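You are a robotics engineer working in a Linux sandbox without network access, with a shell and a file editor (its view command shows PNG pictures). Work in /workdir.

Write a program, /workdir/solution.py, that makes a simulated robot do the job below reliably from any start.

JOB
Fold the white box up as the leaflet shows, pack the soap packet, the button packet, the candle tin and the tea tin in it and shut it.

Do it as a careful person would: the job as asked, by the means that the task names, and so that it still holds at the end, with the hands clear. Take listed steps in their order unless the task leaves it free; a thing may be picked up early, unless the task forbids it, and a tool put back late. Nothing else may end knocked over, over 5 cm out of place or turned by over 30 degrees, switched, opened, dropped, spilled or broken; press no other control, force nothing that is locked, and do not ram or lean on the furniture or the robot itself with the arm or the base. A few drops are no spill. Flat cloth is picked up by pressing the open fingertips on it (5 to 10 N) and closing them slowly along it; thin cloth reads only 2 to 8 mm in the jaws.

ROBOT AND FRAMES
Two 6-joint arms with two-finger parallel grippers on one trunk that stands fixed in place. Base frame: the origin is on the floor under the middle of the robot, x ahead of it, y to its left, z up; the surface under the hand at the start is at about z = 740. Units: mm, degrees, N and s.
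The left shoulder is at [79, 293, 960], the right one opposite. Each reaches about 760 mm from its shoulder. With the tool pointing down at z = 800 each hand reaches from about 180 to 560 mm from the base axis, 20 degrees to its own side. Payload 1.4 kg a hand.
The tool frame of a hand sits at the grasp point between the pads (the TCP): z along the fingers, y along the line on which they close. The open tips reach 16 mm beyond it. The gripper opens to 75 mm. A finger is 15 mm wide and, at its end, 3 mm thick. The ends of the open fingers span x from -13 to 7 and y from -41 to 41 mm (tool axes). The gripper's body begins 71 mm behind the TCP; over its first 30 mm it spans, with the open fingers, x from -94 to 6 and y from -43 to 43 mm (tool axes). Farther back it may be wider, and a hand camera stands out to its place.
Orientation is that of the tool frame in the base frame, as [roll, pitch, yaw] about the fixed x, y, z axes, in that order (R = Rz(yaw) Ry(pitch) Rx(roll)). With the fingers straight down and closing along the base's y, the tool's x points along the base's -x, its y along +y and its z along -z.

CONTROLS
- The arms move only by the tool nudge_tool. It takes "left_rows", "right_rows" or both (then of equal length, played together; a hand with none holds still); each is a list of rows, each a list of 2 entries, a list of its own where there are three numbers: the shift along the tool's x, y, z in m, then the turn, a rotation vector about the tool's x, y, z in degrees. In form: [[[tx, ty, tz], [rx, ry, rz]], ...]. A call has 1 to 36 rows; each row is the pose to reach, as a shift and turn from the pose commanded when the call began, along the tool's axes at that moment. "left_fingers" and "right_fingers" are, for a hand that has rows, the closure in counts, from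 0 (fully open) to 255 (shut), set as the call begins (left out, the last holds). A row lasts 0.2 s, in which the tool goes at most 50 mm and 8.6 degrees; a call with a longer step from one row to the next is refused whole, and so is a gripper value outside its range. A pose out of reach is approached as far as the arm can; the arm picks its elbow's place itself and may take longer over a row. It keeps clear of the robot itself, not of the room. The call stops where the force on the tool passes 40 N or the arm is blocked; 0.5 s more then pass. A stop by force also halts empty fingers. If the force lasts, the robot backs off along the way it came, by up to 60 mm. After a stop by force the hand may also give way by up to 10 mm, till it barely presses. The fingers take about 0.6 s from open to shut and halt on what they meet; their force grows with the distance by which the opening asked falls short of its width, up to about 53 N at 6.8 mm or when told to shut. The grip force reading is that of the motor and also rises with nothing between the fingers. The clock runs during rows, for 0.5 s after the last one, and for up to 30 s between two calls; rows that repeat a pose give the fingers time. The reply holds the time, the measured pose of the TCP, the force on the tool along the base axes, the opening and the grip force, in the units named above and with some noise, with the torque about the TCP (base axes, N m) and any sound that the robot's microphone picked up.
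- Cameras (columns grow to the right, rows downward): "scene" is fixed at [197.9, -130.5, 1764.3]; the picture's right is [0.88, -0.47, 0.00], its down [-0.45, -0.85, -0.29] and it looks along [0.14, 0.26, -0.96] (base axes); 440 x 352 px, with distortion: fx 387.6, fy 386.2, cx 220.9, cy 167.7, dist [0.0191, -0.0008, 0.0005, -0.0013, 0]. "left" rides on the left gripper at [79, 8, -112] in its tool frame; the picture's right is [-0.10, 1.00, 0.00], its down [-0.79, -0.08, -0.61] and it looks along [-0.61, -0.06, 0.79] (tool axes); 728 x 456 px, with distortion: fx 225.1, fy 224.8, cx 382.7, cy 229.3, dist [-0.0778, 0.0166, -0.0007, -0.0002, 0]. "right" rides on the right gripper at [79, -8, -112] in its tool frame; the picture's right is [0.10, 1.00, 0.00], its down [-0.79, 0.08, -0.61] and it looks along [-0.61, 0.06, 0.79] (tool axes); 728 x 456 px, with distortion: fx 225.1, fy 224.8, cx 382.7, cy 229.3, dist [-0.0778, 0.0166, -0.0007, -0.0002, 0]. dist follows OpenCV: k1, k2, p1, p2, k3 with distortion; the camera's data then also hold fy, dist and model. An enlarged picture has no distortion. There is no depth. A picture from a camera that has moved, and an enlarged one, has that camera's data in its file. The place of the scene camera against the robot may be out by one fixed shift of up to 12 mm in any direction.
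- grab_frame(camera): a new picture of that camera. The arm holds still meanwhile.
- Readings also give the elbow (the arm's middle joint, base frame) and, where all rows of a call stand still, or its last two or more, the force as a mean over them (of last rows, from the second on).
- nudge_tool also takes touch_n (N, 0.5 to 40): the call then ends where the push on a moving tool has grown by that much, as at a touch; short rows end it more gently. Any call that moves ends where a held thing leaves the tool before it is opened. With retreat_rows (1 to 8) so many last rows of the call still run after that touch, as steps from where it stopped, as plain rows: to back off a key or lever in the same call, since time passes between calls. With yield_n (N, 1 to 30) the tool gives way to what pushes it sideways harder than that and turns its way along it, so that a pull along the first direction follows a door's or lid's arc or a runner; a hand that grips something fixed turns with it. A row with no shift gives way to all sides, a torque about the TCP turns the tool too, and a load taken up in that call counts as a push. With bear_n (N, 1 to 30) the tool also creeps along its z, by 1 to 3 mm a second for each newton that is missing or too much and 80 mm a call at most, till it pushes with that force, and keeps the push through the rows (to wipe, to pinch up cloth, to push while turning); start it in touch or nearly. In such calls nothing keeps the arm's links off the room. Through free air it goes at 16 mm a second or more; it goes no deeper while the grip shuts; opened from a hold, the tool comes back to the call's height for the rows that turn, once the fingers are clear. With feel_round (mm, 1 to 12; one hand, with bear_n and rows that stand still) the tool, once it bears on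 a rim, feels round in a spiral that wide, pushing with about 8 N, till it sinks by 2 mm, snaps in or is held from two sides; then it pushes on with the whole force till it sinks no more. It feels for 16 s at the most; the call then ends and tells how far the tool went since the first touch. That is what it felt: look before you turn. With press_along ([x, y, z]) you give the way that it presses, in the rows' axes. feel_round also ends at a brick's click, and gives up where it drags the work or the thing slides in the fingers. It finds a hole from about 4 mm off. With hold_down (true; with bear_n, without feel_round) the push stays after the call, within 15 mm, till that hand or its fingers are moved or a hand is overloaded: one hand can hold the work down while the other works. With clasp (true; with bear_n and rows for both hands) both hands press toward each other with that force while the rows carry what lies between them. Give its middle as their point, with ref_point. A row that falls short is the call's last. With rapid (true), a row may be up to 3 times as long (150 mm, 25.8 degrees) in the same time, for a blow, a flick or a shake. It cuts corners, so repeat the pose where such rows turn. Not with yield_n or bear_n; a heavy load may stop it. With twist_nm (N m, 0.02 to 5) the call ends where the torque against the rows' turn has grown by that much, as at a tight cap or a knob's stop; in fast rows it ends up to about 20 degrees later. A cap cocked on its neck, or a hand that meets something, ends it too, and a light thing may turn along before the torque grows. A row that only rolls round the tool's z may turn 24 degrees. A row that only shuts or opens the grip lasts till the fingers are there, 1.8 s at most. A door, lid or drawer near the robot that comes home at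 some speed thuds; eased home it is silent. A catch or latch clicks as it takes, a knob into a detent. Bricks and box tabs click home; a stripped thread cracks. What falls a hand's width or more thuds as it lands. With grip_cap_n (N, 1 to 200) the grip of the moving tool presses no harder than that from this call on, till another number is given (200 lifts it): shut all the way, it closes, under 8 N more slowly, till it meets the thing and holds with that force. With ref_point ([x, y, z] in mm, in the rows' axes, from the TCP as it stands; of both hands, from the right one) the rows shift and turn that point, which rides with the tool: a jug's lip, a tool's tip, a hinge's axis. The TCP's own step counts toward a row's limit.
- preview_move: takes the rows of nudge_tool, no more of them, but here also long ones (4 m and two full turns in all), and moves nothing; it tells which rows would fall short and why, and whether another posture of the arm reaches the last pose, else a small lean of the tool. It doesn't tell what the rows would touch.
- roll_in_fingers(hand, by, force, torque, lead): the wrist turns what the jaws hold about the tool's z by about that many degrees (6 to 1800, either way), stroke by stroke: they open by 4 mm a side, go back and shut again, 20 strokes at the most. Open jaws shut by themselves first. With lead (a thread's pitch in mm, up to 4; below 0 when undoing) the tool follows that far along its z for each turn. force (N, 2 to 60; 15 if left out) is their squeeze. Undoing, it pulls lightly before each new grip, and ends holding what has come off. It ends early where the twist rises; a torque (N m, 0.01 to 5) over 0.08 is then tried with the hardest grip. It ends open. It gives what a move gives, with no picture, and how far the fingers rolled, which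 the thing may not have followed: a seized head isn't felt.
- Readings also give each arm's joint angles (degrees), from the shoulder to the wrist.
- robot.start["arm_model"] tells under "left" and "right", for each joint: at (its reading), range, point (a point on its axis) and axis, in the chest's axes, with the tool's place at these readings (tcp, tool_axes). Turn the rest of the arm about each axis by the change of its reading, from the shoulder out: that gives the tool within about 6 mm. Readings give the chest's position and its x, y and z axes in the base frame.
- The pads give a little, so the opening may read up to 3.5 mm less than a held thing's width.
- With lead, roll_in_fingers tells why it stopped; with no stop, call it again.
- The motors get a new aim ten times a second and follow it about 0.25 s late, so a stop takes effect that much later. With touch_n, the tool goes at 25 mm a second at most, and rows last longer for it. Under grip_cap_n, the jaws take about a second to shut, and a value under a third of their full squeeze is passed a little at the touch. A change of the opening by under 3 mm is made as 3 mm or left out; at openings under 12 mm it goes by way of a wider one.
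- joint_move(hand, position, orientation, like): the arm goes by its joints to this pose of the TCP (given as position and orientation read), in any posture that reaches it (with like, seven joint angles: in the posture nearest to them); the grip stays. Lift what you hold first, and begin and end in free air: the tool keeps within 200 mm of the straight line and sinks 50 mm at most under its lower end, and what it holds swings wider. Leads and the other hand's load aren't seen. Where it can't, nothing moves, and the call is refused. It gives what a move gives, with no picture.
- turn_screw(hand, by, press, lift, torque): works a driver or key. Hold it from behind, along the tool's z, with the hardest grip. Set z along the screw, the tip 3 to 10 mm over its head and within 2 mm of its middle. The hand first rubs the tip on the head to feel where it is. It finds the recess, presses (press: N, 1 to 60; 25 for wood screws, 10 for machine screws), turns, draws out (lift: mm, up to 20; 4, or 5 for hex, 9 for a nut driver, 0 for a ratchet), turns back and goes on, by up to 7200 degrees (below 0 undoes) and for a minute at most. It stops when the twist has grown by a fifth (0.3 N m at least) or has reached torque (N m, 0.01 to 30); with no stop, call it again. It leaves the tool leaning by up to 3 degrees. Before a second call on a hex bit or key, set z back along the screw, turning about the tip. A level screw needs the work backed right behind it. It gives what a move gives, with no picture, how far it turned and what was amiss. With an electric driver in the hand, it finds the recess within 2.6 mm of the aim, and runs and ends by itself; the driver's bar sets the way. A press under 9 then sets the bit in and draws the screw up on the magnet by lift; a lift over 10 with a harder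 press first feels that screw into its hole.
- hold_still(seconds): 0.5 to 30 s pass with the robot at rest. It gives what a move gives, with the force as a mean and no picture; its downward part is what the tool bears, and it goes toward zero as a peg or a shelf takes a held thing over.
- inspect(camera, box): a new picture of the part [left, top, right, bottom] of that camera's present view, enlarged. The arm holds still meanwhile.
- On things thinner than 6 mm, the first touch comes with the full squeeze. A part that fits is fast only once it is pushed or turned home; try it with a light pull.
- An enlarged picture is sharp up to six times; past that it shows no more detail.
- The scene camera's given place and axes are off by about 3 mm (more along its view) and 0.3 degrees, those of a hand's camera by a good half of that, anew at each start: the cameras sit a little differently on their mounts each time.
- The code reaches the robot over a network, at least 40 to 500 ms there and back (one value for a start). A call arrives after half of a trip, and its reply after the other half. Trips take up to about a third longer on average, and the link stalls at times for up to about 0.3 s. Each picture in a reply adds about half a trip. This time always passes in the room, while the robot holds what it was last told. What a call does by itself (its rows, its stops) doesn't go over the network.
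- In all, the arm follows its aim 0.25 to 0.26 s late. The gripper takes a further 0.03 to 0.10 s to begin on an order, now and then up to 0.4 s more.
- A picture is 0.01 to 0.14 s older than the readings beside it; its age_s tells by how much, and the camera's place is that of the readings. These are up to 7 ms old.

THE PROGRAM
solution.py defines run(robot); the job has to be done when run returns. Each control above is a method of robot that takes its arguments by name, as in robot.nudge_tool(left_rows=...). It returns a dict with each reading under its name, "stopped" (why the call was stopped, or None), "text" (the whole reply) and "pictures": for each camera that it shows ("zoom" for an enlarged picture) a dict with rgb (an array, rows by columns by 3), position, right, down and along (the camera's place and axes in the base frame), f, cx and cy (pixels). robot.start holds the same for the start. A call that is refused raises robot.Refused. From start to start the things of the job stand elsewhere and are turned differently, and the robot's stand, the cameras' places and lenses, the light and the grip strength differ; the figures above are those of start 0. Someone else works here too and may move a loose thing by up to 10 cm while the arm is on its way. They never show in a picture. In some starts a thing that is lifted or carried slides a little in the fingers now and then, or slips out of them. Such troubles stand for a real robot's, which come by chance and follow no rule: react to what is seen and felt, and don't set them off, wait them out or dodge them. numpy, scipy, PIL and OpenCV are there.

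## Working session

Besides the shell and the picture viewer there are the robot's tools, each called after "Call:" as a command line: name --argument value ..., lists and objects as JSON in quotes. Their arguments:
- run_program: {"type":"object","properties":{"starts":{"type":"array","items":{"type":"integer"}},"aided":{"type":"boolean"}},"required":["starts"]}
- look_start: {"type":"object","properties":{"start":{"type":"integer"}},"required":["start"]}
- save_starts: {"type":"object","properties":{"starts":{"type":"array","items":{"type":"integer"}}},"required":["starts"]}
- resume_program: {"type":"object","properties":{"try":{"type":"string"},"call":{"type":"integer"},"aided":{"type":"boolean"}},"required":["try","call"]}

Start 0 reads:
time_s: 0.0
left_position: [348.5, 184.6, 951.3]
left_orientation: [-179.8, 0.1, -180.0]
left_wrist_force: [0.0, 0.3, 0.7]
left_torque: [-0.02, 0.0, 0.01]
left_finger_gap: 74.9
left_finger_force: 0.0
left_joint angles: [19.0, 17.6, 0.0, 90.6, 71.6, 89.8, 19.0]
left_elbow: [155.0, 266.9, 1212.1]
right_position: [317.1, -102.9, 951.5]
right_orientation: [179.7, 0.1, -179.9]
right_wrist_force: [1.3, -0.4, -0.1]
right_torque: [0.01, 0.01, 0.02]
right_finger_gap: 74.9
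right_finger_force: 0.2
right_joint angles: [33.1, 19.3, 0.0, 88.4, 72.1, 89.7, 33.0]
right_elbow: [150.0, -241.0, 1208.8]
chest position: [-0.2, 0.1, 960.0]
chest axes: [[1.0, 0.0, 0.0], [0.0, 1.0, 0.0], [0.0, 0.0, 1.0]]
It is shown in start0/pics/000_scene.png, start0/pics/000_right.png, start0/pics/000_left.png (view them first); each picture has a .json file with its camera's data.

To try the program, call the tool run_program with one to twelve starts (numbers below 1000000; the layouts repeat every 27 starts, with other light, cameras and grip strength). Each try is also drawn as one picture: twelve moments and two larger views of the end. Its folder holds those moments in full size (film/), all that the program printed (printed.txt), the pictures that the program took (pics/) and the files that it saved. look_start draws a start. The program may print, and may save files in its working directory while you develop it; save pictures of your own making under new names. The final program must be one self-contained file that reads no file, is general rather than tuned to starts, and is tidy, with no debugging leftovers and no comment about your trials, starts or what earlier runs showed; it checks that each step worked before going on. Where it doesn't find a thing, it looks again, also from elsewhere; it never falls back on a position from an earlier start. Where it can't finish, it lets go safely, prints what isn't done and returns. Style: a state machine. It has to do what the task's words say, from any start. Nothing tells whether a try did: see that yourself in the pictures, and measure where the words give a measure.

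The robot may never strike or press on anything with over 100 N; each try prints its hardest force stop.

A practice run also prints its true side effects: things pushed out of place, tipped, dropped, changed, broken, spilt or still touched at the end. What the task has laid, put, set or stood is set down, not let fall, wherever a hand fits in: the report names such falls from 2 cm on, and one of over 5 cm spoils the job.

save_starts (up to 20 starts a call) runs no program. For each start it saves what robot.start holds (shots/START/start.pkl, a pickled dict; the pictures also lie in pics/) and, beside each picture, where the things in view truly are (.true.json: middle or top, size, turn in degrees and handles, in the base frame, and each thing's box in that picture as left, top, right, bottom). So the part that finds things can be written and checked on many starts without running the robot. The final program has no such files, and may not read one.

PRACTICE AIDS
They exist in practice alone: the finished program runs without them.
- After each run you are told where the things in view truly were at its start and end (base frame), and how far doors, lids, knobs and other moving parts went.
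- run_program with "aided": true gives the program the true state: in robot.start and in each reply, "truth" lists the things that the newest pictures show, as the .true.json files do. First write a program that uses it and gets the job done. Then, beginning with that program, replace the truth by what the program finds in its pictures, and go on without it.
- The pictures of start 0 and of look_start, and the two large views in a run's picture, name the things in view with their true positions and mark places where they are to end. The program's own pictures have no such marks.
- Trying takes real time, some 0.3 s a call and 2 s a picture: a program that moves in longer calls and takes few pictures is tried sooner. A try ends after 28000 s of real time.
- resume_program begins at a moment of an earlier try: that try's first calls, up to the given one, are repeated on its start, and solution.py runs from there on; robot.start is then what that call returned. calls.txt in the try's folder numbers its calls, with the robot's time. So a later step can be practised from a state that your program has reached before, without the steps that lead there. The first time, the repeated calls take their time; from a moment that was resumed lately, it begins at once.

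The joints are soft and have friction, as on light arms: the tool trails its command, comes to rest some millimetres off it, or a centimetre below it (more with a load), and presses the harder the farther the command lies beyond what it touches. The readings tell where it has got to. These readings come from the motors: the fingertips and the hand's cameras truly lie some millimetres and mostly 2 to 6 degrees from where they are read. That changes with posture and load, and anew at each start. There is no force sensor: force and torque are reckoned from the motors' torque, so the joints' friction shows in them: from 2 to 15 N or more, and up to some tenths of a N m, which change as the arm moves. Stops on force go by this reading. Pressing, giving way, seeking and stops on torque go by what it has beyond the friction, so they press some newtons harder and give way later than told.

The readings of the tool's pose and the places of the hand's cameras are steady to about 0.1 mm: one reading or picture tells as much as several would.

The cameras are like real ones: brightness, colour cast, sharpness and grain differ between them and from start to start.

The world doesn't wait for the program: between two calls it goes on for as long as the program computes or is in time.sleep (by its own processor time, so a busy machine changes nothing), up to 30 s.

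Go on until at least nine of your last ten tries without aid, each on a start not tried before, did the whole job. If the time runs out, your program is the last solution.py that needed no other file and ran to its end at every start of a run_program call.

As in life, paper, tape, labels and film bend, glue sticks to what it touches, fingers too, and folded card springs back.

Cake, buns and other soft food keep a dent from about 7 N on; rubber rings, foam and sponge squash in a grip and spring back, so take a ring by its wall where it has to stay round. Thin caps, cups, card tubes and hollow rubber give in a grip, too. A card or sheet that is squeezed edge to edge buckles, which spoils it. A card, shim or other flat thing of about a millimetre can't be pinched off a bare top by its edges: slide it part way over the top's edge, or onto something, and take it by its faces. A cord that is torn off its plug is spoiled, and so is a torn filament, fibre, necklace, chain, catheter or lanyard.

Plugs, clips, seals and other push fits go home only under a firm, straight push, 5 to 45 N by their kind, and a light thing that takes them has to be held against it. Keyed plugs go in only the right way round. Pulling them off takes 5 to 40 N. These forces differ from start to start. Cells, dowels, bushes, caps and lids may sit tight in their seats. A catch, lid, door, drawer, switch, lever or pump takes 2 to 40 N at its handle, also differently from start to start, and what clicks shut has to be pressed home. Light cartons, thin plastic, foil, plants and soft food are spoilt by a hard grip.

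```bash
cd /workdir; ls -laR . | head -50; for f in start0/pics/*.json; do echo $f; cat $f; echo; done; nproc; free -g; python3 -V
```

```text
.:
total 16
drwxr-xr-x  4 agent agent 4096 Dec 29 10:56 .
drwxr-xr-x 22 root  root  4096 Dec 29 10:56 ..
drwxr-xr-x  2 agent agent 4096 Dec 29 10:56 pics
drwxr-xr-x  3 agent agent 4096 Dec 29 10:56 start0

./pics:
total 8
drwxr-xr-x 2 agent agent 4096 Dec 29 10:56 .
drwxr-xr-x 4 agent agent 4096 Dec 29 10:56 ..

./start0:
total 12
drwxr-xr-x 3 agent agent 4096 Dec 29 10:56 .
drwxr-xr-x 4 agent agent 4096 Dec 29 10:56 ..
drwxr-xr-x 2 agent agent 4096 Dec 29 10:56 pics

./start0/pics:
total 952
drwxr-xr-x 2 agent agent   4096 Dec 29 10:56 .
drwxr-xr-x 3 agent agent   4096 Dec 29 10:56 ..
-rw-r--r-- 1 agent agent    278 Jan  1  1970 000_left.json
-rw-r--r-- 1 agent agent 348889 Jan  1  1970 000_left.png
-rw-r--r-- 1 agent agent    276 Jan  1  1970 000_right.json
-rw-r--r-- 1 agent agent 365761 Jan  1  1970 000_right.png
-rw-r--r-- 1 agent agent    275 Jan  1  1970 000_scene.json
-rw-r--r-- 1 agent agent 232916 Jan  1  1970 000_scene.png
start0/pics/000_left.json
{"position": [269.0, 192.7, 1064.2], "right": [0.0976, 0.9952, -0.0043], "down": [0.7872, -0.0745, 0.6122], "along": [0.6089, -0.0631, -0.7907], "f": 225.1, "cx": 382.7, "cy": 229.3, "fy": 224.8, "dist": [-0.0778, 0.0166, -0.0007, -0.0002, 0], "model": "radial", "age_s": 0.037}
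start0/pics/000_right.json
{"position": [237.2, -112.3, 1064.5], "right": [-0.0989, 0.995, 0.0059], "down": [0.7871, 0.0746, 0.6124], "along": [0.6088, 0.0652, -0.7906], "f": 225.1, "cx": 382.7, "cy": 229.3, "fy": 224.8, "dist": [-0.0778, 0.0166, -0.0007, -0.0002, 0], "model": "radial", "age_s": 0.034}
start0/pics/000_scene.json
{"position": [197.9, -130.5, 1764.3], "right": [0.8844, -0.4668, 0.0], "down": [-0.4469, -0.8466, -0.2891], "along": [0.135, 0.2557, -0.9573], "f": 387.6, "cx": 220.9, "cy": 167.7, "fy": 386.2, "dist": [0.0191, -0.0008, 0.0005, -0.0013, 0], "model": "radial", "age_s": 0.065}
2
               total        used        free      shared  buff/cache   available
Mem:               3           0           3           0           0           3
Swap:              0           0           0
Python 3.13.15
```

View /workdir/start0/pics/000_scene.png

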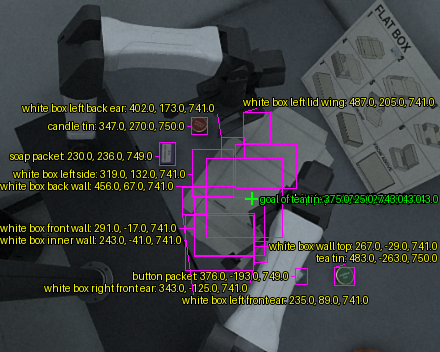

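View /workdir/start0/pics/000_right.png

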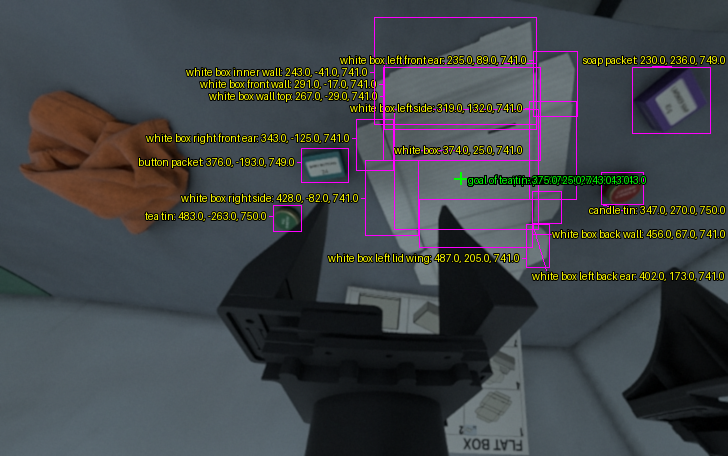

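View /workdir/start0/pics/000_left.png

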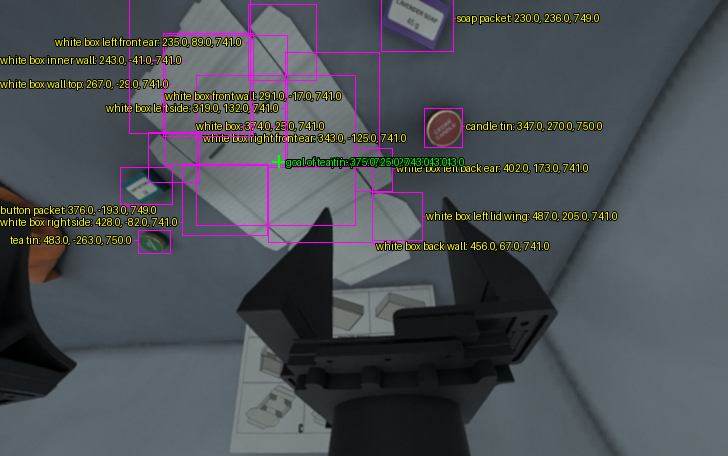

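Call:
save_starts --starts '[0,1,2,3,4,5,6,7,8,9,10,11,12,13,14,15,16,17,18,19]'

```text
shots/0: start.pkl, pics/000_scene.true.json, pics/000_right.true.json, pics/000_left.true.json
shots/1: start.pkl, pics/000_scene.true.json, pics/000_right.true.json, pics/000_left.true.json
shots/2: start.pkl, pics/000_scene.true.json, pics/000_right.true.json, pics/000_left.true.json
shots/3: start.pkl, pics/000_scene.true.json, pics/000_right.true.json, pics/000_left.true.json
shots/4: start.pkl, pics/000_scene.true.json, pics/000_right.true.json, pics/000_left.true.json
shots/5: start.pkl, pics/000_scene.true.json, pics/000_right.true.json, pics/000_left.true.json
shots/6: start.pkl, pics/000_scene.true.json, pics/000_right.true.json, pics/000_left.true.json
shots/7: start.pkl, pics/000_scene.true.json, pics/000_right.true.json, pics/000_left.true.json
shots/8: start.pkl, pics/000_scene.true.json, pics/000_right.true.json, pics/000_left.true.json
shots/9: start.pkl, pics/000_scene.true.json, pics/000_right.true.json, pics/000_left.true.json
shots/10: start.pkl, pics/000_scene.true.json, pics/000_right.true.json, pics/000_left.true.json
shots/11: start.pkl, pics/000_scene.true.json, pics/000_right.true.json, pics/000_left.true.json
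shots/12: start.pkl, pics/000_scene.true.json, pics/000_right.true.json, pics/000_left.true.json
shots/13: start.pkl, pics/000_scene.true.json, pics/000_right.true.json, pics/000_left.true.json
shots/14: start.pkl, pics/000_scene.true.json, pics/000_right.true.json, pics/000_left.true.json
shots/15: start.pkl, pics/000_scene.true.json, pics/000_right.true.json, pics/000_left.true.json
shots/16: start.pkl, pics/000_scene.true.json, pics/000_right.true.json, pics/000_left.true.json
shots/17: start.pkl, pics/000_scene.true.json, pics/000_right.true.json, pics/000_left.true.json
shots/18: start.pkl, pics/000_scene.true.json, pics/000_right.true.json, pics/000_left.true.json
shots/19: start.pkl, pics/000_scene.true.json, pics/000_right.true.json, pics/000_left.true.json
```

Call:
look_start --start 1

```text
time_s: 0.0
left_position: [355.4, 173.4, 952.5]
left_orientation: [179.9, 0.2, -180.0]
left_wrist_force: [-0.4, 0.4, 0.5]
left_torque: [-0.01, 0.02, -0.04]
left_finger_gap: 75.0
left_finger_force: 0.0
left_joint angles: [20.5, 19.9, 0.0, 87.3, 72.7, 90.2, 20.5]
left_elbow: [163.1, 260.9, 1208.1]
right_position: [297.8, -150.6, 1006.4]
right_orientation: [179.6, 0.0, -179.9]
right_wrist_force: [0.0, -0.6, -0.2]
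right_torque: [0.02, 0.02, -0.01]
right_finger_gap: 75.0
right_finger_force: 0.1
right_joint angles: [27.8, 10.3, 0.0, 87.3, 82.2, 89.7, 27.6]
right_elbow: [120.0, -269.0, 1220.0]
chest position: [0.0, -0.1, 960.0]
chest axes: [[1.0, 0.0, 0.0], [0.0, 1.0, 0.0], [0.0, 0.0, 1.0]]
pictures: runs/002_start1/pics/000_scene.png, runs/002_start1/pics/000_right.png, runs/002_start1/pics/000_left.png
```

```bash
cd /workdir; ls shots/0 shots/0/pics; cat shots/0/pics/000_scene.true.json; echo; cat shots/0/pics/000_left.true.json; python3 -c "
import pickle
d=pickle.load(open('shots/0/start.pkl','rb'))
for k,v in d.items():
    if k=='pictures':
        for c,p in v.items(): print(c,{a:(b if a!='rgb' else b.shape) for a,b in p.items()})
    else: print(k,v)
"; pip list 2>/dev/null
```

```text
shots/0:
pics
start.pkl

shots/0/pics:
000_left.json
000_left.png
000_left.true.json
000_right.json
000_right.png
000_right.true.json
000_scene.json
000_scene.png
000_scene.true.json
{"time_s": 0.0, "things": [{"name": "white box", "centre": [374.0, 25.0, 741.0], "size": [193.0, 138.0, 3.0], "yaw": -63.0, "tilt": 0, "foot_top_z": [740.0, 743.0], "box": [206, 158, 282, 237]}, {"name": "soap packet", "centre": [230.0, 236.0, 749.0], "size": [62.0, 40.0, 19.0], "yaw": 63.0, "tilt": 0, "foot_top_z": [740.0, 759.0], "box": [159, 142, 175, 165]}, {"name": "white box inside", "top": [375.0, 25.0, 743.0], "size": [166.0, 101.0], "yaw": -63.0}, {"name": "button packet", "centre": [376.0, -193.0, 749.0], "size": [56.0, 38.0, 18.0], "yaw": 106.0, "tilt": 0, "foot_top_z": [740.0, 758.0], "box": [295, 268, 307, 284]}, {"name": "candle tin", "centre": [347.0, 270.0, 750.0], "size": [46.0, 46.0, 20.0], "yaw": 125.0, "tilt": 0, "foot_top_z": [740.0, 760.0], "box": [191, 117, 207, 134]}, {"name": "tea tin",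 "centre": [483.0, -263.0, 750.0], "size": [44.0, 44.0, 20.0], "yaw": -11.0, "tilt": 0, "foot_top_z": [740.0, 760.0], "box": [334, 267, 354, 285]}, {"name": "white box right front ear", "centre": [343.0, -125.0, 741.0], "handles": [[321.0, -132.0, 741.0]], "moves": "turns", "axis": [-0.45, 0.89, 0.0], "pivot": [370.0, -113.0, 741.0], "now": -0.0, "shut_open": [90.0, 0.0], "box": [254, 241, 267, 262]}, {"name": "white box left back ear", "centre": [402.0, 173.0, 741.0], "handles": [[424.0, 174.0, 741.0]], "moves": "turns", "axis": [0.45, -0.89, 0.0], "pivot": [378.0, 162.0, 741.0], "now": 0.0, "shut_open": [90.0, 0.0], "box": [221, 137, 244, 158]}, {"name": "white box left side", "centre": [319.0, 132.0, 741.0], "moves": "turns", "axis": [0.89, 0.45, 0.0], "pivot": [330.0, 111.0, 741.0], "now": 0.0, "shut_open": [90.0, 0.0], "box": [192, 149, 233, 196]}, {"name": "white box wall top", "centre": [267.0, -29.0, 741.0], "moves": "turns", "axis": [-0.45, 0.89, 0.0], "pivot": [270.0, -28.0, 741.0], "now": -0.0, "shut_open": [90.0, 0.0], "box": [194, 213, 254, 256]}, {"name": "white box front wall", "centre": [291.0, -17.0, 741.0], "moves": "turns", "axis": [-0.45, 0.89, 0.0], "pivot": [312.0, -7.0, 741.0], "now": -0.0, "shut_open": [90.0, 0.0], "box": [194, 197, 264, 255]}, {"name": "white box inner wall", "centre": [243.0, -41.0, 741.0], "handles": [[230.0, -48.0, 741.0]], "moves": "turns", "axis": [-0.45, 0.89, 0.0], "pivot": [264.0, -31.0, 741.0], "now": -0.0, "shut_open": [90.0, 0.0], "box": [185, 215, 253, 270]}, {"name": "white box right side", "centre": [428.0, -82.0, 741.0], "moves": "turns", "axis": [-0.89, -0.45, 0.0], "pivot": [417.0, -61.0, 741.0], "now": 0.0, "shut_open": [90.0, 0.0]}, {"name": "white box left lid wing", "centre": [487.0, 205.0, 741.0], "handles":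 [[491.0, 222.0, 741.0]], "moves": "turns", "axis": [0.89, 0.45, 0.0], "pivot": [493.0, 188.0, 741.0], "now": 0.0, "shut_open": [90.0, 0.0], "box": [243, 112, 270, 143]}, {"name": "white box left front ear", "centre": [235.0, 89.0, 741.0], "handles": [[219.0, 70.0, 741.0]], "moves": "turns", "axis": [-0.45, 0.89, 0.0], "pivot": [261.0, 103.0, 741.0], "now": -0.0, "shut_open": [90.0, 0.0], "box": [182, 187, 205, 214]}, {"name": "white box back wall", "centre": [456.0, 67.0, 741.0], "moves": "turns", "axis": [0.45, -0.89, 0.0], "pivot": [435.0, 56.0, 741.0], "now": -0.0, "shut_open": [90.0, 0.0], "box": [235, 144, 296, 188]}]}
{"time_s": 0.0, "things": [{"name": "white box", "centre": [374.0, 25.0, 741.0], "size": [193.0, 138.0, 3.0], "yaw": -63.0, "tilt": 0, "foot_top_z": [740.0, 743.0], "box": [196, 75, 355, 225]}, {"name": "soap packet", "centre": [230.0, 236.0, 749.0], "size": [62.0, 40.0, 19.0], "yaw": 63.0, "tilt": 0, "foot_top_z": [740.0, 759.0], "box": [381, -10, 453, 51]}, {"name": "white box inside", "top": [375.0, 25.0, 743.0], "size": [166.0, 101.0], "yaw": -63.0}, {"name": "button packet", "centre": [376.0, -193.0, 749.0], "size": [56.0, 38.0, 18.0], "yaw": 106.0, "tilt": 0, "foot_top_z": [740.0, 758.0], "box": [120, 167, 172, 204]}, {"name": "candle tin", "centre": [347.0, 270.0, 750.0], "size": [46.0, 46.0, 20.0], "yaw": 125.0, "tilt": 0, "foot_top_z": [740.0, 760.0], "box": [424, 108, 462, 147]}, {"name": "tea tin", "centre": [483.0, -263.0, 750.0], "size": [44.0, 44.0, 20.0], "yaw": -11.0, "tilt": 0, "foot_top_z": [740.0, 760.0], "box": [138, 230, 170, 253]}, {"name": "white box right front ear", "centre": [343.0, -125.0, 741.0], "handles": [[321.0, -132.0, 741.0]], "moves": "turns", "axis": [-0.45, 0.89, 0.0], "pivot": [370.0, -113.0, 741.0], "now": -0.0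, "shut_open": [90.0, 0.0], "box": [148, 132, 199, 182]}, {"name": "white box left back ear", "centre": [402.0, 173.0, 741.0], "handles": [[424.0, 174.0, 741.0]], "moves": "turns", "axis": [0.45, -0.89, 0.0], "pivot": [378.0, 162.0, 741.0], "now": 0.0, "shut_open": [90.0, 0.0], "box": [355, 148, 392, 191]}, {"name": "white box left side", "centre": [319.0, 132.0, 741.0], "moves": "turns", "axis": [0.89, 0.45, 0.0], "pivot": [330.0, 111.0, 741.0], "now": 0.0, "shut_open": [90.0, 0.0], "box": [285, 52, 379, 166]}, {"name": "white box wall top", "centre": [267.0, -29.0, 741.0], "moves": "turns", "axis": [-0.45, 0.89, 0.0], "pivot": [270.0, -28.0, 741.0], "now": -0.0, "shut_open": [90.0, 0.0], "box": [163, 33, 253, 136]}, {"name": "white box front wall", "centre": [291.0, -17.0, 741.0], "moves": "turns", "axis": [-0.45, 0.89, 0.0], "pivot": [312.0, -7.0, 741.0], "now": -0.0, "shut_open": [90.0, 0.0], "box": [165, 35, 287, 165]}, {"name": "white box inner wall", "centre": [243.0, -41.0, 741.0], "handles": [[230.0, -48.0, 741.0]], "moves": "turns", "axis": [-0.45, 0.89, 0.0], "pivot": [264.0, -31.0, 741.0], "now": -0.0, "shut_open": [90.0, 0.0], "box": [129, -8, 250, 133]}, {"name": "white box right side", "centre": [428.0, -82.0, 741.0], "moves": "turns", "axis": [-0.89, -0.45, 0.0], "pivot": [417.0, -61.0, 741.0], "now": 0.0, "shut_open": [90.0, 0.0], "box": [182, 164, 267, 235]}, {"name": "white box left lid wing", "centre": [487.0, 205.0, 741.0], "handles": [[491.0, 222.0, 741.0]], "moves": "turns", "axis": [0.89, 0.45, 0.0], "pivot": [493.0, 188.0, 741.0], "now": 0.0, "shut_open": [90.0, 0.0], "box": [372, 192, 422, 240]}, {"name": "white box left front ear", "centre": [235.0, 89.0, 741.0], "handles": [[219.0, 70.0, 741.0]], "moves": "turns", "axis": [-0.45, 0.89, 0.0], "pivot":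 [261.0, 103.0, 741.0], "now": -0.0, "shut_open": [90.0, 0.0], "box": [248, 4, 316, 80]}, {"name": "white box back wall", "centre": [456.0, 67.0, 741.0], "moves": "turns", "axis": [0.45, -0.89, 0.0], "pivot": [435.0, 56.0, 741.0], "now": -0.0, "shut_open": [90.0, 0.0], "box": [268, 167, 372, 242]}]}stopped None
text time_s: 0.0
left_position: [348.5, 184.6, 951.3]
left_orientation: [-179.8, 0.1, -180.0]
left_wrist_force: [0.0, 0.3, 0.7]
left_torque: [-0.02, 0.0, 0.01]
left_finger_gap: 74.9
left_finger_force: 0.0
left_joint angles: [19.0, 17.6, 0.0, 90.6, 71.6, 89.8, 19.0]
left_elbow: [155.0, 266.9, 1212.1]
right_position: [317.1, -102.9, 951.5]
right_orientation: [179.7, 0.1, -179.9]
right_wrist_force: [1.3, -0.4, -0.1]
right_torque: [0.01, 0.01, 0.02]
right_finger_gap: 74.9
right_finger_force: 0.2
right_joint angles: [33.1, 19.3, 0.0, 88.4, 72.1, 89.7, 33.0]
right_elbow: [150.0, -241.0, 1208.8]
chest position: [-0.2, 0.1, 960.0]
chest axes: [[1.0, 0.0, 0.0], [0.0, 1.0, 0.0], [0.0, 0.0, 1.0]]
time_s 0.0
left_position [348.5, 184.6, 951.3]
left_orientation [-179.8, 0.1, -180.0]
left_wrist_force [0.0, 0.3, 0.7]
left_torque [-0.02, 0.0, 0.01]
left_finger_gap 74.9
left_finger_force 0.0
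left_joint angles [19.0, 17.6, 0.0, 90.6, 71.6, 89.8, 19.0]
left_elbow [155.0, 266.9, 1212.1]
right_position [317.1, -102.9, 951.5]
right_orientation [179.7, 0.1, -179.9]
right_wrist_force [1.3, -0.4, -0.1]
right_torque [0.01, 0.01, 0.02]
right_finger_gap 74.9
right_finger_force 0.2
right_joint angles [33.1, 19.3, 0.0, 88.4, 72.1, 89.7, 33.0]
right_elbow [150.0, -241.0, 1208.8]
chest position [-0.2, 0.1, 960.0]
chest axes [[1.0, 0.0, 0.0], [0.0, 1.0, 0.0], [0.0, 0.0, 1.0]]
scene {'position': array([ 197.9, -130.5, 1764.3]), 'right': array([ 0.8844, -0.4668,  0.    ]), 'down': array([-0.4469, -0.8466, -0.2891]), 'along': array([ 0.135 ,  0.2557, -0.9573]), 'f': 387.6, 'cx': 220.9, 'cy': 167.7, 'fy': 386.2, 'dist': array([ 0.0191, -0.0008,  0.0005, -0.0013,  0.    ]), 'model': 'radial', 'age_s': 0.065, 'rgb': (352, 440, 3)}
right {'position': array([ 237.2, -112.3, 1064.5]), 'right': array([-0.0989,  0.995 ,  0.0059]), 'down': array([0.7871, 0.0746, 0.6124]), 'along': array([ 0.6088,  0.0652, -0.7906]), 'f': 225.1, 'cx': 382.7, 'cy': 229.3, 'fy': 224.8, 'dist': array([-0.0778,  0.0166, -0.0007, -0.0002,  0.    ]), 'model': 'radial', 'age_s': 0.034, 'rgb': (456, 728, 3)}
left {'position': array([ 269. ,  192.7, 1064.2]), 'right': array([ 0.0976,  0.9952, -0.0043]), 'down': array([ 0.7872, -0.0745,  0.6122]), 'along': array([ 0.6089, -0.0631, -0.7907]), 'f': 225.1, 'cx': 382.7, 'cy': 229.3, 'fy': 224.8, 'dist': array([-0.0778,  0.0166, -0.0007, -0.0002,  0.    ]), 'model': 'radial', 'age_s': 0.037, 'rgb': (456, 728, 3)}
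arm_model {'left': {'at': [19.0, 17.64, 0.0, 90.64, 71.59, 89.79, 18.97], 'range': [[-148.0, 173.0], [-88.0, 118.0], [0.0, 0.0], [2.0, 175.0], [-88.0, 88.0], [2.0, 178.0], [-118.0, 118.0]], 'point': [[60.0, 300.0, -40.9], [78.9, 293.5, 0.0], [78.9, 293.5, 0.0], [154.5, 267.4, 251.6], [392.3, 185.6, 231.7], [429.8, 172.7, 157.8], [392.5, 185.4, 122.4]], 'axis': [[0.0, 0.0, -1.0], [0.3256, 0.9455, 0.0], [0.0, 0.0, 0.0], [0.3256, 0.9455, 0.0], [0.3256, 0.9455, 0.0], [0.9455, -0.3256, 0.0024], [-0.0011, 0.0043, 1.0]], 'slides': [False, False, False, False, False, False, False], 'tcp': [348.6, 184.8, -8.6], 'tool_axes': [[-1.0, 0.0005, -0.0011], [0.0005, 1.0, -0.0043], [0.0011, -0.0043, -1.0]]}, 'right': {'at': [33.08, 19.32, 0.0, 88.38, 72.06, 89.74, 33.03], 'range': [[-148.0, 173.0], [-88.0, 118.0], [0.0, 0.0], [2.0, 175.0], [-88.0, 88.0], [2.0, 178.0], [-118.0, 118.0]], 'point': [[60.0, -300.0, -40.9], [76.7, -289.1, 0.0], [76.7, -289.1, 0.0], [149.9, -241.4, 249.1], [360.8, -104.0, 231.8], [394.2, -82.3, 157.9], [361.1, -103.7, 122.5]], 'axis': [[0.0, 0.0, 1.0], [-0.5458, 0.8379, 0.0], [0.0, 0.0, 0.0], [-0.5458, 0.8379, 0.0], [-0.5458, 0.8379, 0.0], [-0.8379, -0.5458, -0.004], [0.0009, 0.006, -1.0]], 'slides': [False, False, False, False, False, False, False], 'tcp': [317.2, -102.9, -8.6], 'tool_axes': [[-1.0, -0.0009, -0.0009], [-0.0009, 1.0, 0.006], [0.0009, 0.006, -1.0]]}}
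```

```bash
cd /workdir; python3 -c "
import cv2,numpy as np
ims=[cv2.imread(f'shots/{i}/pics/000_scene.png') for i in range(20)]
rows=[np.hstack(ims[i:i+4]) for i in range(0,12,4)]
cv2.imwrite('pics/m1.png',np.vstack(rows))
rows=[np.hstack(ims[i:i+4]) for i in range(12,20,4)]
cv2.imwrite('pics/m2.png',np.vstack(rows))
"
python3 - <<'E'
import json
for i in range(20):
    T={}
    for c in ['scene','left','right']:
        for t in json.load(open(f'/workdir/shots/{i}/pics/000_{c}.true.json'))['things']: T[t['name']]=t
    print(i,[(n,T[n].get('centre',T[n].get('top')),T[n]['size'],T[n]['yaw']) for n in T if 'size' in T[n]])
E
```

```text
0 [('white box', [374.0, 25.0, 741.0], [193.0, 138.0, 3.0], -63.0), ('soap packet', [230.0, 236.0, 749.0], [62.0, 40.0, 19.0], 63.0), ('white box inside', [375.0, 25.0, 743.0], [166.0, 101.0], -63.0), ('button packet', [376.0, -193.0, 749.0], [56.0, 38.0, 18.0], 106.0), ('candle tin', [347.0, 270.0, 750.0], [46.0, 46.0, 20.0], 125.0), ('tea tin', [483.0, -263.0, 750.0], [44.0, 44.0, 20.0], -11.0)]
1 [('white box', [459.0, -25.0, 741.0], [193.0, 138.0, 3.0], 140.0), ('soap packet', [450.0, 264.0, 749.0], [62.0, 40.0, 19.0], -66.0), ('white box inside', [458.0, -26.0, 743.0], [166.0, 101.0], 140.0), ('button packet', [474.0, -300.0, 749.0], [56.0, 38.0, 18.0], -106.0), ('candle tin', [302.0, 283.0, 750.0], [46.0, 46.0, 20.0], 88.0), ('tea tin', [233.0, -318.0, 750.0], [44.0, 44.0, 20.0], -123.0)]
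2 [('white box', [314.0, 90.0, 741.0], [193.0, 138.0, 3.0], -78.0), ('soap packet', [271.0, 307.0, 749.0], [62.0, 40.0, 19.0], 179.0), ('white box inside', [315.0, 90.0, 743.0], [166.0, 101.0], -78.0), ('button packet', [337.0, -285.0, 749.0], [56.0, 38.0, 18.0], -77.0), ('candle tin', [464.0, 344.0, 750.0], [46.0, 46.0, 20.0], 150.0), ('tea tin', [338.0, -122.0, 750.0], [44.0, 44.0, 20.0], 165.0)]
3 [('white box', [405.0, -31.0, 741.0], [193.0, 138.0, 3.0], -71.0), ('soap packet', [383.0, 262.0, 749.0], [62.0, 40.0, 19.0], -10.0), ('white box inside', [406.0, -30.0, 743.0], [166.0, 101.0], -71.0), ('button packet', [306.0, -269.0, 749.0], [56.0, 38.0, 18.0], -108.0), ('candle tin', [476.0, 281.0, 750.0], [46.0, 46.0, 20.0], 125.0), ('tea tin', [456.0, -268.0, 750.0], [44.0, 44.0, 20.0], 164.0)]
4 [('white box', [333.0, 57.0, 741.0], [193.0, 138.0, 3.0], -105.0), ('soap packet', [459.0, 326.0, 749.0], [62.0, 40.0, 19.0], -109.0), ('white box inside', [335.0, 56.0, 743.0], [166.0, 101.0], -105.0), ('button packet', [454.0, -188.0, 749.0], [56.0, 38.0, 18.0], 85.0), ('candle tin', [373.0, 277.0, 750.0], [46.0, 46.0, 20.0], -14.0), ('tea tin', [278.0, -173.0, 750.0], [44.0, 44.0, 20.0], 154.0)]
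5 [('white box', [295.0, 41.0, 741.0], [193.0, 138.0, 3.0], -114.0), ('soap packet', [247.0, 273.0, 749.0], [62.0, 40.0, 19.0], 107.0), ('white box inside', [296.0, 41.0, 743.0], [166.0, 101.0], -114.0), ('button packet', [423.0, -248.0, 749.0], [56.0, 38.0, 18.0], -139.0), ('candle tin', [342.0, 274.0, 750.0], [46.0, 46.0, 20.0], -120.0), ('tea tin', [255.0, -196.0, 750.0], [44.0, 44.0, 20.0], -161.0)]
6 [('white box', [385.0, 74.0, 741.0], [193.0, 138.0, 3.0], -113.0), ('soap packet', [387.0, 349.0, 749.0], [62.0, 40.0, 19.0], -26.0), ('white box inside', [387.0, 74.0, 743.0], [166.0, 101.0], -113.0), ('button packet', [339.0, -121.0, 749.0], [56.0, 38.0, 18.0], -52.0), ('candle tin', [476.0, 296.0, 750.0], [46.0, 46.0, 20.0], 173.0), ('tea tin', [439.0, -197.0, 750.0], [44.0, 44.0, 20.0], -168.0)]
7 [('white box', [286.0, 84.0, 741.0], [193.0, 138.0, 3.0], -73.0), ('soap packet', [219.0, 313.0, 749.0], [62.0, 40.0, 19.0], 21.0), ('white box inside', [287.0, 84.0, 743.0], [166.0, 101.0], -73.0), ('button packet', [323.0, -179.0, 749.0], [56.0, 38.0, 18.0], 1.0), ('candle tin', [346.0, 362.0, 750.0], [46.0, 46.0, 20.0], 148.0), ('tea tin', [372.0, -114.0, 750.0], [44.0, 44.0, 20.0], 105.0)]
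8 [('white box', [398.0, 91.0, 741.0], [193.0, 138.0, 3.0], -80.0), ('soap packet', [356.0, 286.0, 749.0], [62.0, 40.0, 19.0], 88.0), ('white box inside', [399.0, 91.0, 743.0], [166.0, 101.0], -80.0), ('button packet', [343.0, -184.0, 749.0], [56.0, 38.0, 18.0], -74.0), ('candle tin', [273.0, 332.0, 750.0], [46.0, 46.0, 20.0], -34.0), ('tea tin', [487.0, -125.0, 750.0], [44.0, 44.0, 20.0], -83.0)]
9 [('white box', [286.0, 113.0, 741.0], [193.0, 138.0, 3.0], -100.0), ('soap packet', [359.0, 326.0, 749.0], [62.0, 40.0, 19.0], -176.0), ('white box inside', [288.0, 113.0, 743.0], [166.0, 101.0], -100.0), ('button packet', [276.0, -123.0, 749.0], [56.0, 38.0, 18.0], 72.0), ('candle tin', [302.0, 478.0, 750.0], [46.0, 46.0, 20.0], 74.0), ('tea tin', [374.0, -90.0, 750.0], [44.0, 44.0, 20.0], -106.0)]
10 [('white box', [310.0, 93.0, 741.0], [193.0, 138.0, 3.0], -106.0), ('soap packet', [344.0, 314.0, 749.0], [62.0, 40.0, 19.0], -99.0), ('white box inside', [312.0, 93.0, 743.0], [166.0, 101.0], -106.0), ('button packet', [345.0, -182.0, 749.0], [56.0, 38.0, 18.0], 16.0), ('candle tin', [415.0, 281.0, 750.0], [46.0, 46.0, 20.0], 64.0), ('tea tin', [441.0, -145.0, 750.0], [44.0, 44.0, 20.0], -148.0)]
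11 [('white box', [354.0, 82.0, 741.0], [193.0, 138.0, 3.0], -94.0), ('soap packet', [357.0, 322.0, 749.0], [62.0, 40.0, 19.0], -113.0), ('white box inside', [356.0, 82.0, 743.0], [166.0, 101.0], -94.0), ('button packet', [339.0, -147.0, 749.0], [56.0, 38.0, 18.0], -120.0), ('candle tin', [482.0, 325.0, 750.0], [46.0, 46.0, 20.0], -21.0), ('tea tin', [267.0, -274.0, 750.0], [44.0, 44.0, 20.0], 163.0)]
12 [('white box', [409.0, 58.0, 741.0], [193.0, 138.0, 3.0], -81.0), ('soap packet', [463.0, 287.0, 749.0], [62.0, 40.0, 19.0], 23.0), ('white box inside', [410.0, 58.0, 743.0], [166.0, 101.0], -81.0), ('button packet', [571.0, -102.0, 749.0], [56.0, 38.0, 18.0], -170.0), ('candle tin', [335.0, 251.0, 750.0], [46.0, 46.0, 20.0], -169.0), ('tea tin', [451.0, -159.0, 750.0], [44.0, 44.0, 20.0], 64.0)]
13 [('white box', [315.0, 58.0, 741.0], [193.0, 138.0, 3.0], -97.0), ('soap packet', [317.0, 259.0, 749.0], [62.0, 40.0, 19.0], -173.0), ('white box inside', [317.0, 58.0, 743.0], [166.0, 101.0], -97.0), ('button packet', [367.0, -141.0, 749.0], [56.0, 38.0, 18.0], 151.0), ('candle tin', [369.0, 386.0, 750.0], [46.0, 46.0, 20.0], 140.0), ('tea tin', [243.0, -160.0, 750.0], [44.0, 44.0, 20.0], 132.0)]
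14 [('white box', [404.0, 59.0, 741.0], [193.0, 138.0, 3.0], -112.0), ('soap packet', [585.0, 285.0, 749.0], [62.0, 40.0, 19.0], -16.0), ('white box inside', [406.0, 58.0, 743.0], [166.0, 101.0], -112.0), ('button packet', [385.0, -161.0, 749.0], [56.0, 38.0, 18.0], -69.0), ('candle tin', [394.0, 429.0, 750.0], [46.0, 46.0, 20.0], 135.0), ('tea tin', [418.0, -257.0, 750.0], [44.0, 44.0, 20.0], -58.0)]
15 [('white box', [381.0, 0.0, 741.0], [193.0, 138.0, 3.0], -88.0), ('soap packet', [276.0, 214.0, 749.0], [62.0, 40.0, 19.0], -37.0), ('white box inside', [383.0, 0.0, 743.0], [166.0, 101.0], -88.0), ('button packet', [330.0, -209.0, 749.0], [56.0, 38.0, 18.0], 109.0), ('candle tin', [496.0, 213.0, 750.0], [46.0, 46.0, 20.0], 119.0), ('tea tin', [511.0, -285.0, 750.0], [44.0, 44.0, 20.0], -165.0)]
16 [('white box', [410.0, -14.0, 741.0], [193.0, 138.0, 3.0], -90.0), ('soap packet', [286.0, 251.0, 749.0], [62.0, 40.0, 19.0], 163.0), ('white box inside', [412.0, -14.0, 743.0], [166.0, 101.0], -90.0), ('button packet', [383.0, -380.0, 749.0], [56.0, 38.0, 18.0], -162.0), ('candle tin', [529.0, 279.0, 750.0], [46.0, 46.0, 20.0], 177.0), ('tea tin', [344.0, -254.0, 750.0], [44.0, 44.0, 20.0], 95.0)]
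17 [('white box', [439.0, -12.0, 741.0], [193.0, 138.0, 3.0], -72.0), ('soap packet', [350.0, 175.0, 749.0], [62.0, 40.0, 19.0], 51.0), ('white box inside', [440.0, -11.0, 743.0], [166.0, 101.0], -72.0), ('button packet', [610.0, -249.0, 749.0], [56.0, 38.0, 18.0], -32.0), ('candle tin', [487.0, 206.0, 750.0], [46.0, 46.0, 20.0], -116.0), ('tea tin', [493.0, -269.0, 750.0], [44.0, 44.0, 20.0], -54.0)]
18 [('white box', [328.0, -56.0, 741.0], [193.0, 138.0, 3.0], -87.0), ('soap packet', [395.0, 312.0, 749.0], [62.0, 40.0, 19.0], 117.0), ('white box inside', [330.0, -56.0, 743.0], [166.0, 101.0], -87.0), ('button packet', [270.0, -318.0, 749.0], [56.0, 38.0, 18.0], 110.0), ('candle tin', [224.0, 164.0, 750.0], [46.0, 46.0, 20.0], -71.0), ('tea tin', [352.0, -272.0, 750.0], [44.0, 44.0, 20.0], 58.0)]
19 [('white box', [395.0, 145.0, 741.0], [193.0, 138.0, 3.0], -74.0), ('soap packet', [429.0, 430.0, 749.0], [62.0, 40.0, 19.0], 178.0), ('white box inside', [396.0, 145.0, 743.0], [166.0, 101.0], -74.0), ('button packet', [520.0, -52.0, 749.0], [56.0, 38.0, 18.0], -47.0), ('candle tin', [307.0, 335.0, 750.0], [46.0, 46.0, 20.0], -110.0), ('tea tin', [292.0, -70.0, 750.0], [44.0, 44.0, 20.0], -144.0)]
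```

View /workdir/pics/m1.png

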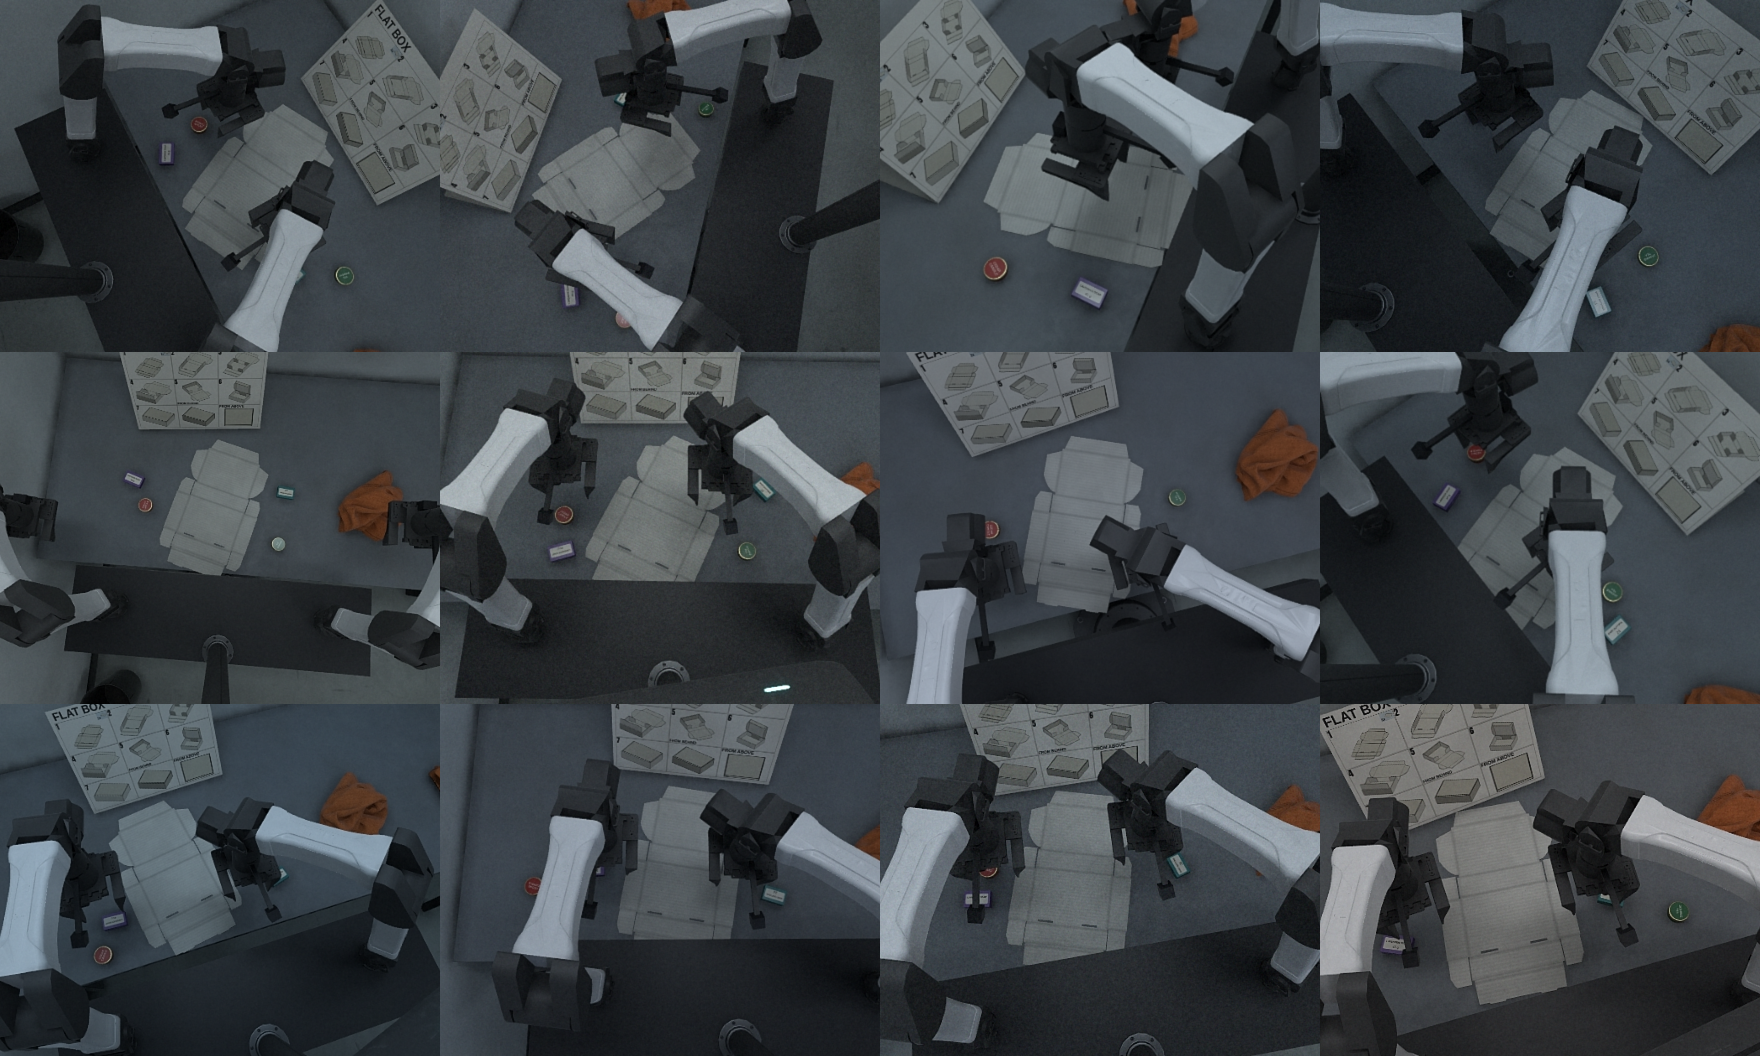

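Call:
save_starts --starts '[20,21,22,23,24,25,26,27,28,54,55]'

```text
shots/20: start.pkl, pics/000_scene.true.json, pics/000_right.true.json, pics/000_left.true.json
shots/21: start.pkl, pics/000_scene.true.json, pics/000_right.true.json, pics/000_left.true.json
shots/22: start.pkl, pics/000_scene.true.json, pics/000_right.true.json, pics/000_left.true.json
shots/23: start.pkl, pics/000_scene.true.json, pics/000_right.true.json, pics/000_left.true.json
shots/24: start.pkl, pics/000_scene.true.json, pics/000_right.true.json, pics/000_left.true.json
shots/25: start.pkl, pics/000_scene.true.json, pics/000_right.true.json, pics/000_left.true.json
shots/26: start.pkl, pics/000_scene.true.json, pics/000_right.true.json, pics/000_left.true.json
shots/27: start.pkl, pics/000_scene.true.json, pics/000_right.true.json, pics/000_left.true.json
shots/28: start.pkl, pics/000_scene.true.json, pics/000_right.true.json, pics/000_left.true.json
shots/54: start.pkl, pics/000_scene.true.json, pics/000_right.true.json, pics/000_left.true.json
shots/55: start.pkl, pics/000_scene.true.json, pics/000_right.true.json, pics/000_left.true.json
```

```bash
cd /workdir; cat > solution.py <<'E'
import numpy as np
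from PIL import Image
def run(robot):
    print([m for m in dir(robot) if not m.startswith('_')])
    r=robot.inspect(camera='scene', box=[290,0,440,210])
    print(r['text']); print({k:(v if k!='rgb' else v.shape) for k,v in r['pictures']['zoom'].items()})
    r=robot.inspect(camera='scene', box=[300,0,440,110])
    r=robot.inspect(camera='scene', box=[300,90,440,210])
    r=robot.inspect(camera='left', box=[100,0,440,290])
    r=robot.inspect(camera='right', box=[340,0,600,290])
    r=robot.nudge_tool(left_rows=[[[0,0,-0.01],[0,0,0]]])
    print(r['text']); print(r.keys(), r['pictures'].keys())
    r=robot.preview_move(left_rows=[[[0.5,0,-0.01],[0,0,0]]])
    print(r)
    r=robot.hold_still(seconds=0.5)
    print(r)
E
```

```text
(no output)
```

Call:
run_program --starts '[0]' --aided true

```text
start 0: the program ran to its end; ended at 3 s after 8 calls; force stops 0; side effects: none; picture: runs/004_start0/film.png
truly, at the start (base frame, mm): white box middle [374.0, 25.0, 741.0], turned -63.0 degrees; soap packet middle [230.0, 236.0, 749.0], turned 63.0 degrees; white box inside top [375.0, 25.0, 743.0], turned -63.0 degrees; button packet middle [376.0, -193.0, 749.0], turned 106.0 degrees; candle tin middle [347.0, 270.0, 750.0], turned 125.0 degrees; tea tin middle [483.0, -263.0, 750.0], turned -11.0 degrees; white box right front ear middle [343.0, -125.0, 741.0], turned to -0.0 degrees (shut 90.0, open 0.0); white box left back ear middle [402.0, 173.0, 741.0], turned to 0.0 degrees (shut 90.0, open 0.0); white box left side middle [319.0, 132.0, 741.0], turned to 0.0 degrees (shut 90.0, open 0.0); white box wall top middle [267.0, -29.0, 741.0], turned to -0.0 degrees (shut 90.0, open 0.0); white box front wall middle [291.0, -17.0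, 741.0], turned to -0.0 degrees (shut 90.0, open 0.0); white box inner wall middle [243.0, -41.0, 741.0], turned to -0.0 degrees (shut 90.0, open 0.0); white box right side middle [428.0, -82.0, 741.0], turned to 0.0 degrees (shut 90.0, open 0.0); white box left lid wing middle [487.0, 205.0, 741.0], turned to 0.0 degrees (shut 90.0, open 0.0); white box left front ear middle [235.0, 89.0, 741.0], turned to -0.0 degrees (shut 90.0, open 0.0); white box back wall middle [456.0, 67.0, 741.0], turned to -0.0 degrees (shut 90.0, open 0.0)
truly, at the end (base frame, mm): white box middle [374.0, 25.0, 741.0], turned -63.0 degrees; soap packet middle [230.0, 236.0, 749.0], turned 63.0 degrees; white box inside top [375.0, 25.0, 743.0], turned -63.0 degrees; button packet middle [376.0, -193.0, 749.0], turned 106.0 degrees; candle tin middle [347.0, 270.0, 750.0], turned 125.0 degrees; tea tin middle [483.0, -263.0, 750.0], turned -11.0 degrees; white box right front ear middle [343.0, -125.0, 741.0], turned to -0.0 degrees (shut 90.0, open 0.0); white box left back ear middle [402.0, 173.0, 741.0], turned to 0.0 degrees (shut 90.0, open 0.0); white box left side middle [319.0, 132.0, 741.0], turned to 0.0 degrees (shut 90.0, open 0.0); white box wall top middle [267.0, -29.0, 741.0], turned to -0.0 degrees (shut 90.0, open 0.0); white box front wall middle [291.0, -17.0, 741.0], turned to -0.0 degrees (shut 90.0, open 0.0); white box inner wall middle [243.0, -41.0, 741.0], turned to -0.0 degrees (shut 90.0, open 0.0); white box right side middle [428.0, -82.0, 741.0], turned to 0.0 degrees (shut 90.0, open 0.0); white box left lid wing middle [487.0, 205.0, 741.0], turned to 0.0 degrees (shut 90.0, open 0.0); white box left front ear middle [235.0, 89.0, 741.0], turned to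 -0.0 degrees (shut 90.0, open 0.0); white box back wall middle [456.0, 67.0, 741.0], turned to -0.0 degrees (shut 90.0, open 0.0)
truly, parts that move: white box right front ear turns from 90 (shut) to 0 (open) degrees: -0 at the start, -0 to -0 on the way, -0 at the end; white box left back ear turns from 90 (shut) to 0 (open) degrees: 0 at the start, 0 to 0 on the way, 0 at the end; white box left side turns from 90 (shut) to 0 (open) degrees: 0 at the start, 0 to 0 on the way, 0 at the end; white box wall top turns from 90 (shut) to 0 (open) degrees: -0 at the start, -0 to -0 on the way, -0 at the end; white box front wall turns from 90 (shut) to 0 (open) degrees: -0 at the start, -0 to -0 on the way, -0 at the end; white box inner wall turns from 90 (shut) to 0 (open) degrees: -0 at the start, -0 to -0 on the way, -0 at the end; white box right side turns from 90 (shut) to 0 (open) degrees: 0 at the start, 0 to 0 on the way, 0 at the end; white box left lid wing turns from 90 (shut) to 0 (open) degrees: 0 at the start, 0 to 0 on the way, 0 at the end
ize': [166.0, 101.0], 'yaw': -63.0}, {'name': 'button packet', 'centre': [376.0, -193.0, 749.0], 'size': [56.0, 38.0, 18.0], 'yaw': 106.0, 'tilt': 0, 'foot_top_z': [740.0, 758.0]}, {'name': 'candle tin', 'centre': [347.0, 270.0, 750.0], 'size': [46.0, 46.0, 20.0], 'yaw': 125.0, 'tilt': 0, 'foot_top_z': [740.0, 760.0]}, {'name': 'tea tin', 'centre': [483.0, -263.0, 750.0], 'size': [44.0, 44.0, 20.0], 'yaw': -11.0, 'tilt': 0, 'foot_top_z': [740.0, 760.0]}, {'name': 'white box right front ear', 'centre': [343.0, -125.0, 741.0], 'handles': [[321.0, -132.0, 741.0]], 'moves': 'turns', 'axis': [-0.45, 0.89, 0.0], 'pivot': [370.0, -113.0, 741.0], 'now': -0.0, 'shut_open': [90.0, 0.0]}, {'name': 'white box left back ear', 'centre':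 [402.0, 173.0, 741.0], 'handles': [[424.0, 174.0, 741.0]], 'moves': 'turns', 'axis': [0.45, -0.89, 0.0], 'pivot': [378.0, 162.0, 741.0], 'now': 0.0, 'shut_open': [90.0, 0.0]}, {'name': 'white box left side', 'centre': [319.0, 132.0, 741.0], 'moves': 'turns', 'axis': [0.89, 0.45, 0.0], 'pivot': [330.0, 111.0, 741.0], 'now': 0.0, 'shut_open': [90.0, 0.0]}, {'name': 'white box wall top', 'centre': [267.0, -29.0, 741.0], 'moves': 'turns', 'axis': [-0.45, 0.89, 0.0], 'pivot': [270.0, -28.0, 741.0], 'now': -0.0, 'shut_open': [90.0, 0.0]}, {'name': 'white box front wall', 'centre': [291.0, -17.0, 741.0], 'moves': 'turns', 'axis': [-0.45, 0.89, 0.0], 'pivot': [312.0, -7.0, 741.0], 'now': -0.0, 'shut_open': [90.0, 0.0]}, {'name': 'white box inner wall', 'centre': [243.0, -41.0, 741.0], 'handles': [[230.0, -48.0, 741.0]], 'moves': 'turns', 'axis': [-0.45, 0.89, 0.0], 'pivot': [264.0, -31.0, 741.0], 'now': -0.0, 'shut_open': [90.0, 0.0]}, {'name': 'white box right side', 'centre': [428.0, -82.0, 741.0], 'moves': 'turns', 'axis': [-0.89, -0.45, 0.0], 'pivot': [417.0, -61.0, 741.0], 'now': 0.0, 'shut_open': [90.0, 0.0]}, {'name': 'white box left lid wing', 'centre': [487.0, 205.0, 741.0], 'handles': [[491.0, 222.0, 741.0]], 'moves': 'turns', 'axis': [0.89, 0.45, 0.0], 'pivot': [493.0, 188.0, 741.0], 'now': 0.0, 'shut_open': [90.0, 0.0]}, {'name': 'white box left front ear', 'centre': [235.0, 89.0, 741.0], 'handles': [[219.0, 70.0, 741.0]], 'moves': 'turns', 'axis': [-0.45, 0.89, 0.0], 'pivot': [261.0, 103.0, 741.0], 'now': -0.0, 'shut_open': [90.0, 0.0]}, {'name': 'white box back wall', 'centre': [456.0, 67.0, 741.0], 'moves': 'turns', 'axis': [0.45, -0.89, 0.0], 'pivot': [435.0, 56.0, 741.0], 'now': -0.0, 'shut_open': [90.0, 0.0]}], 'pictures': {}}
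```

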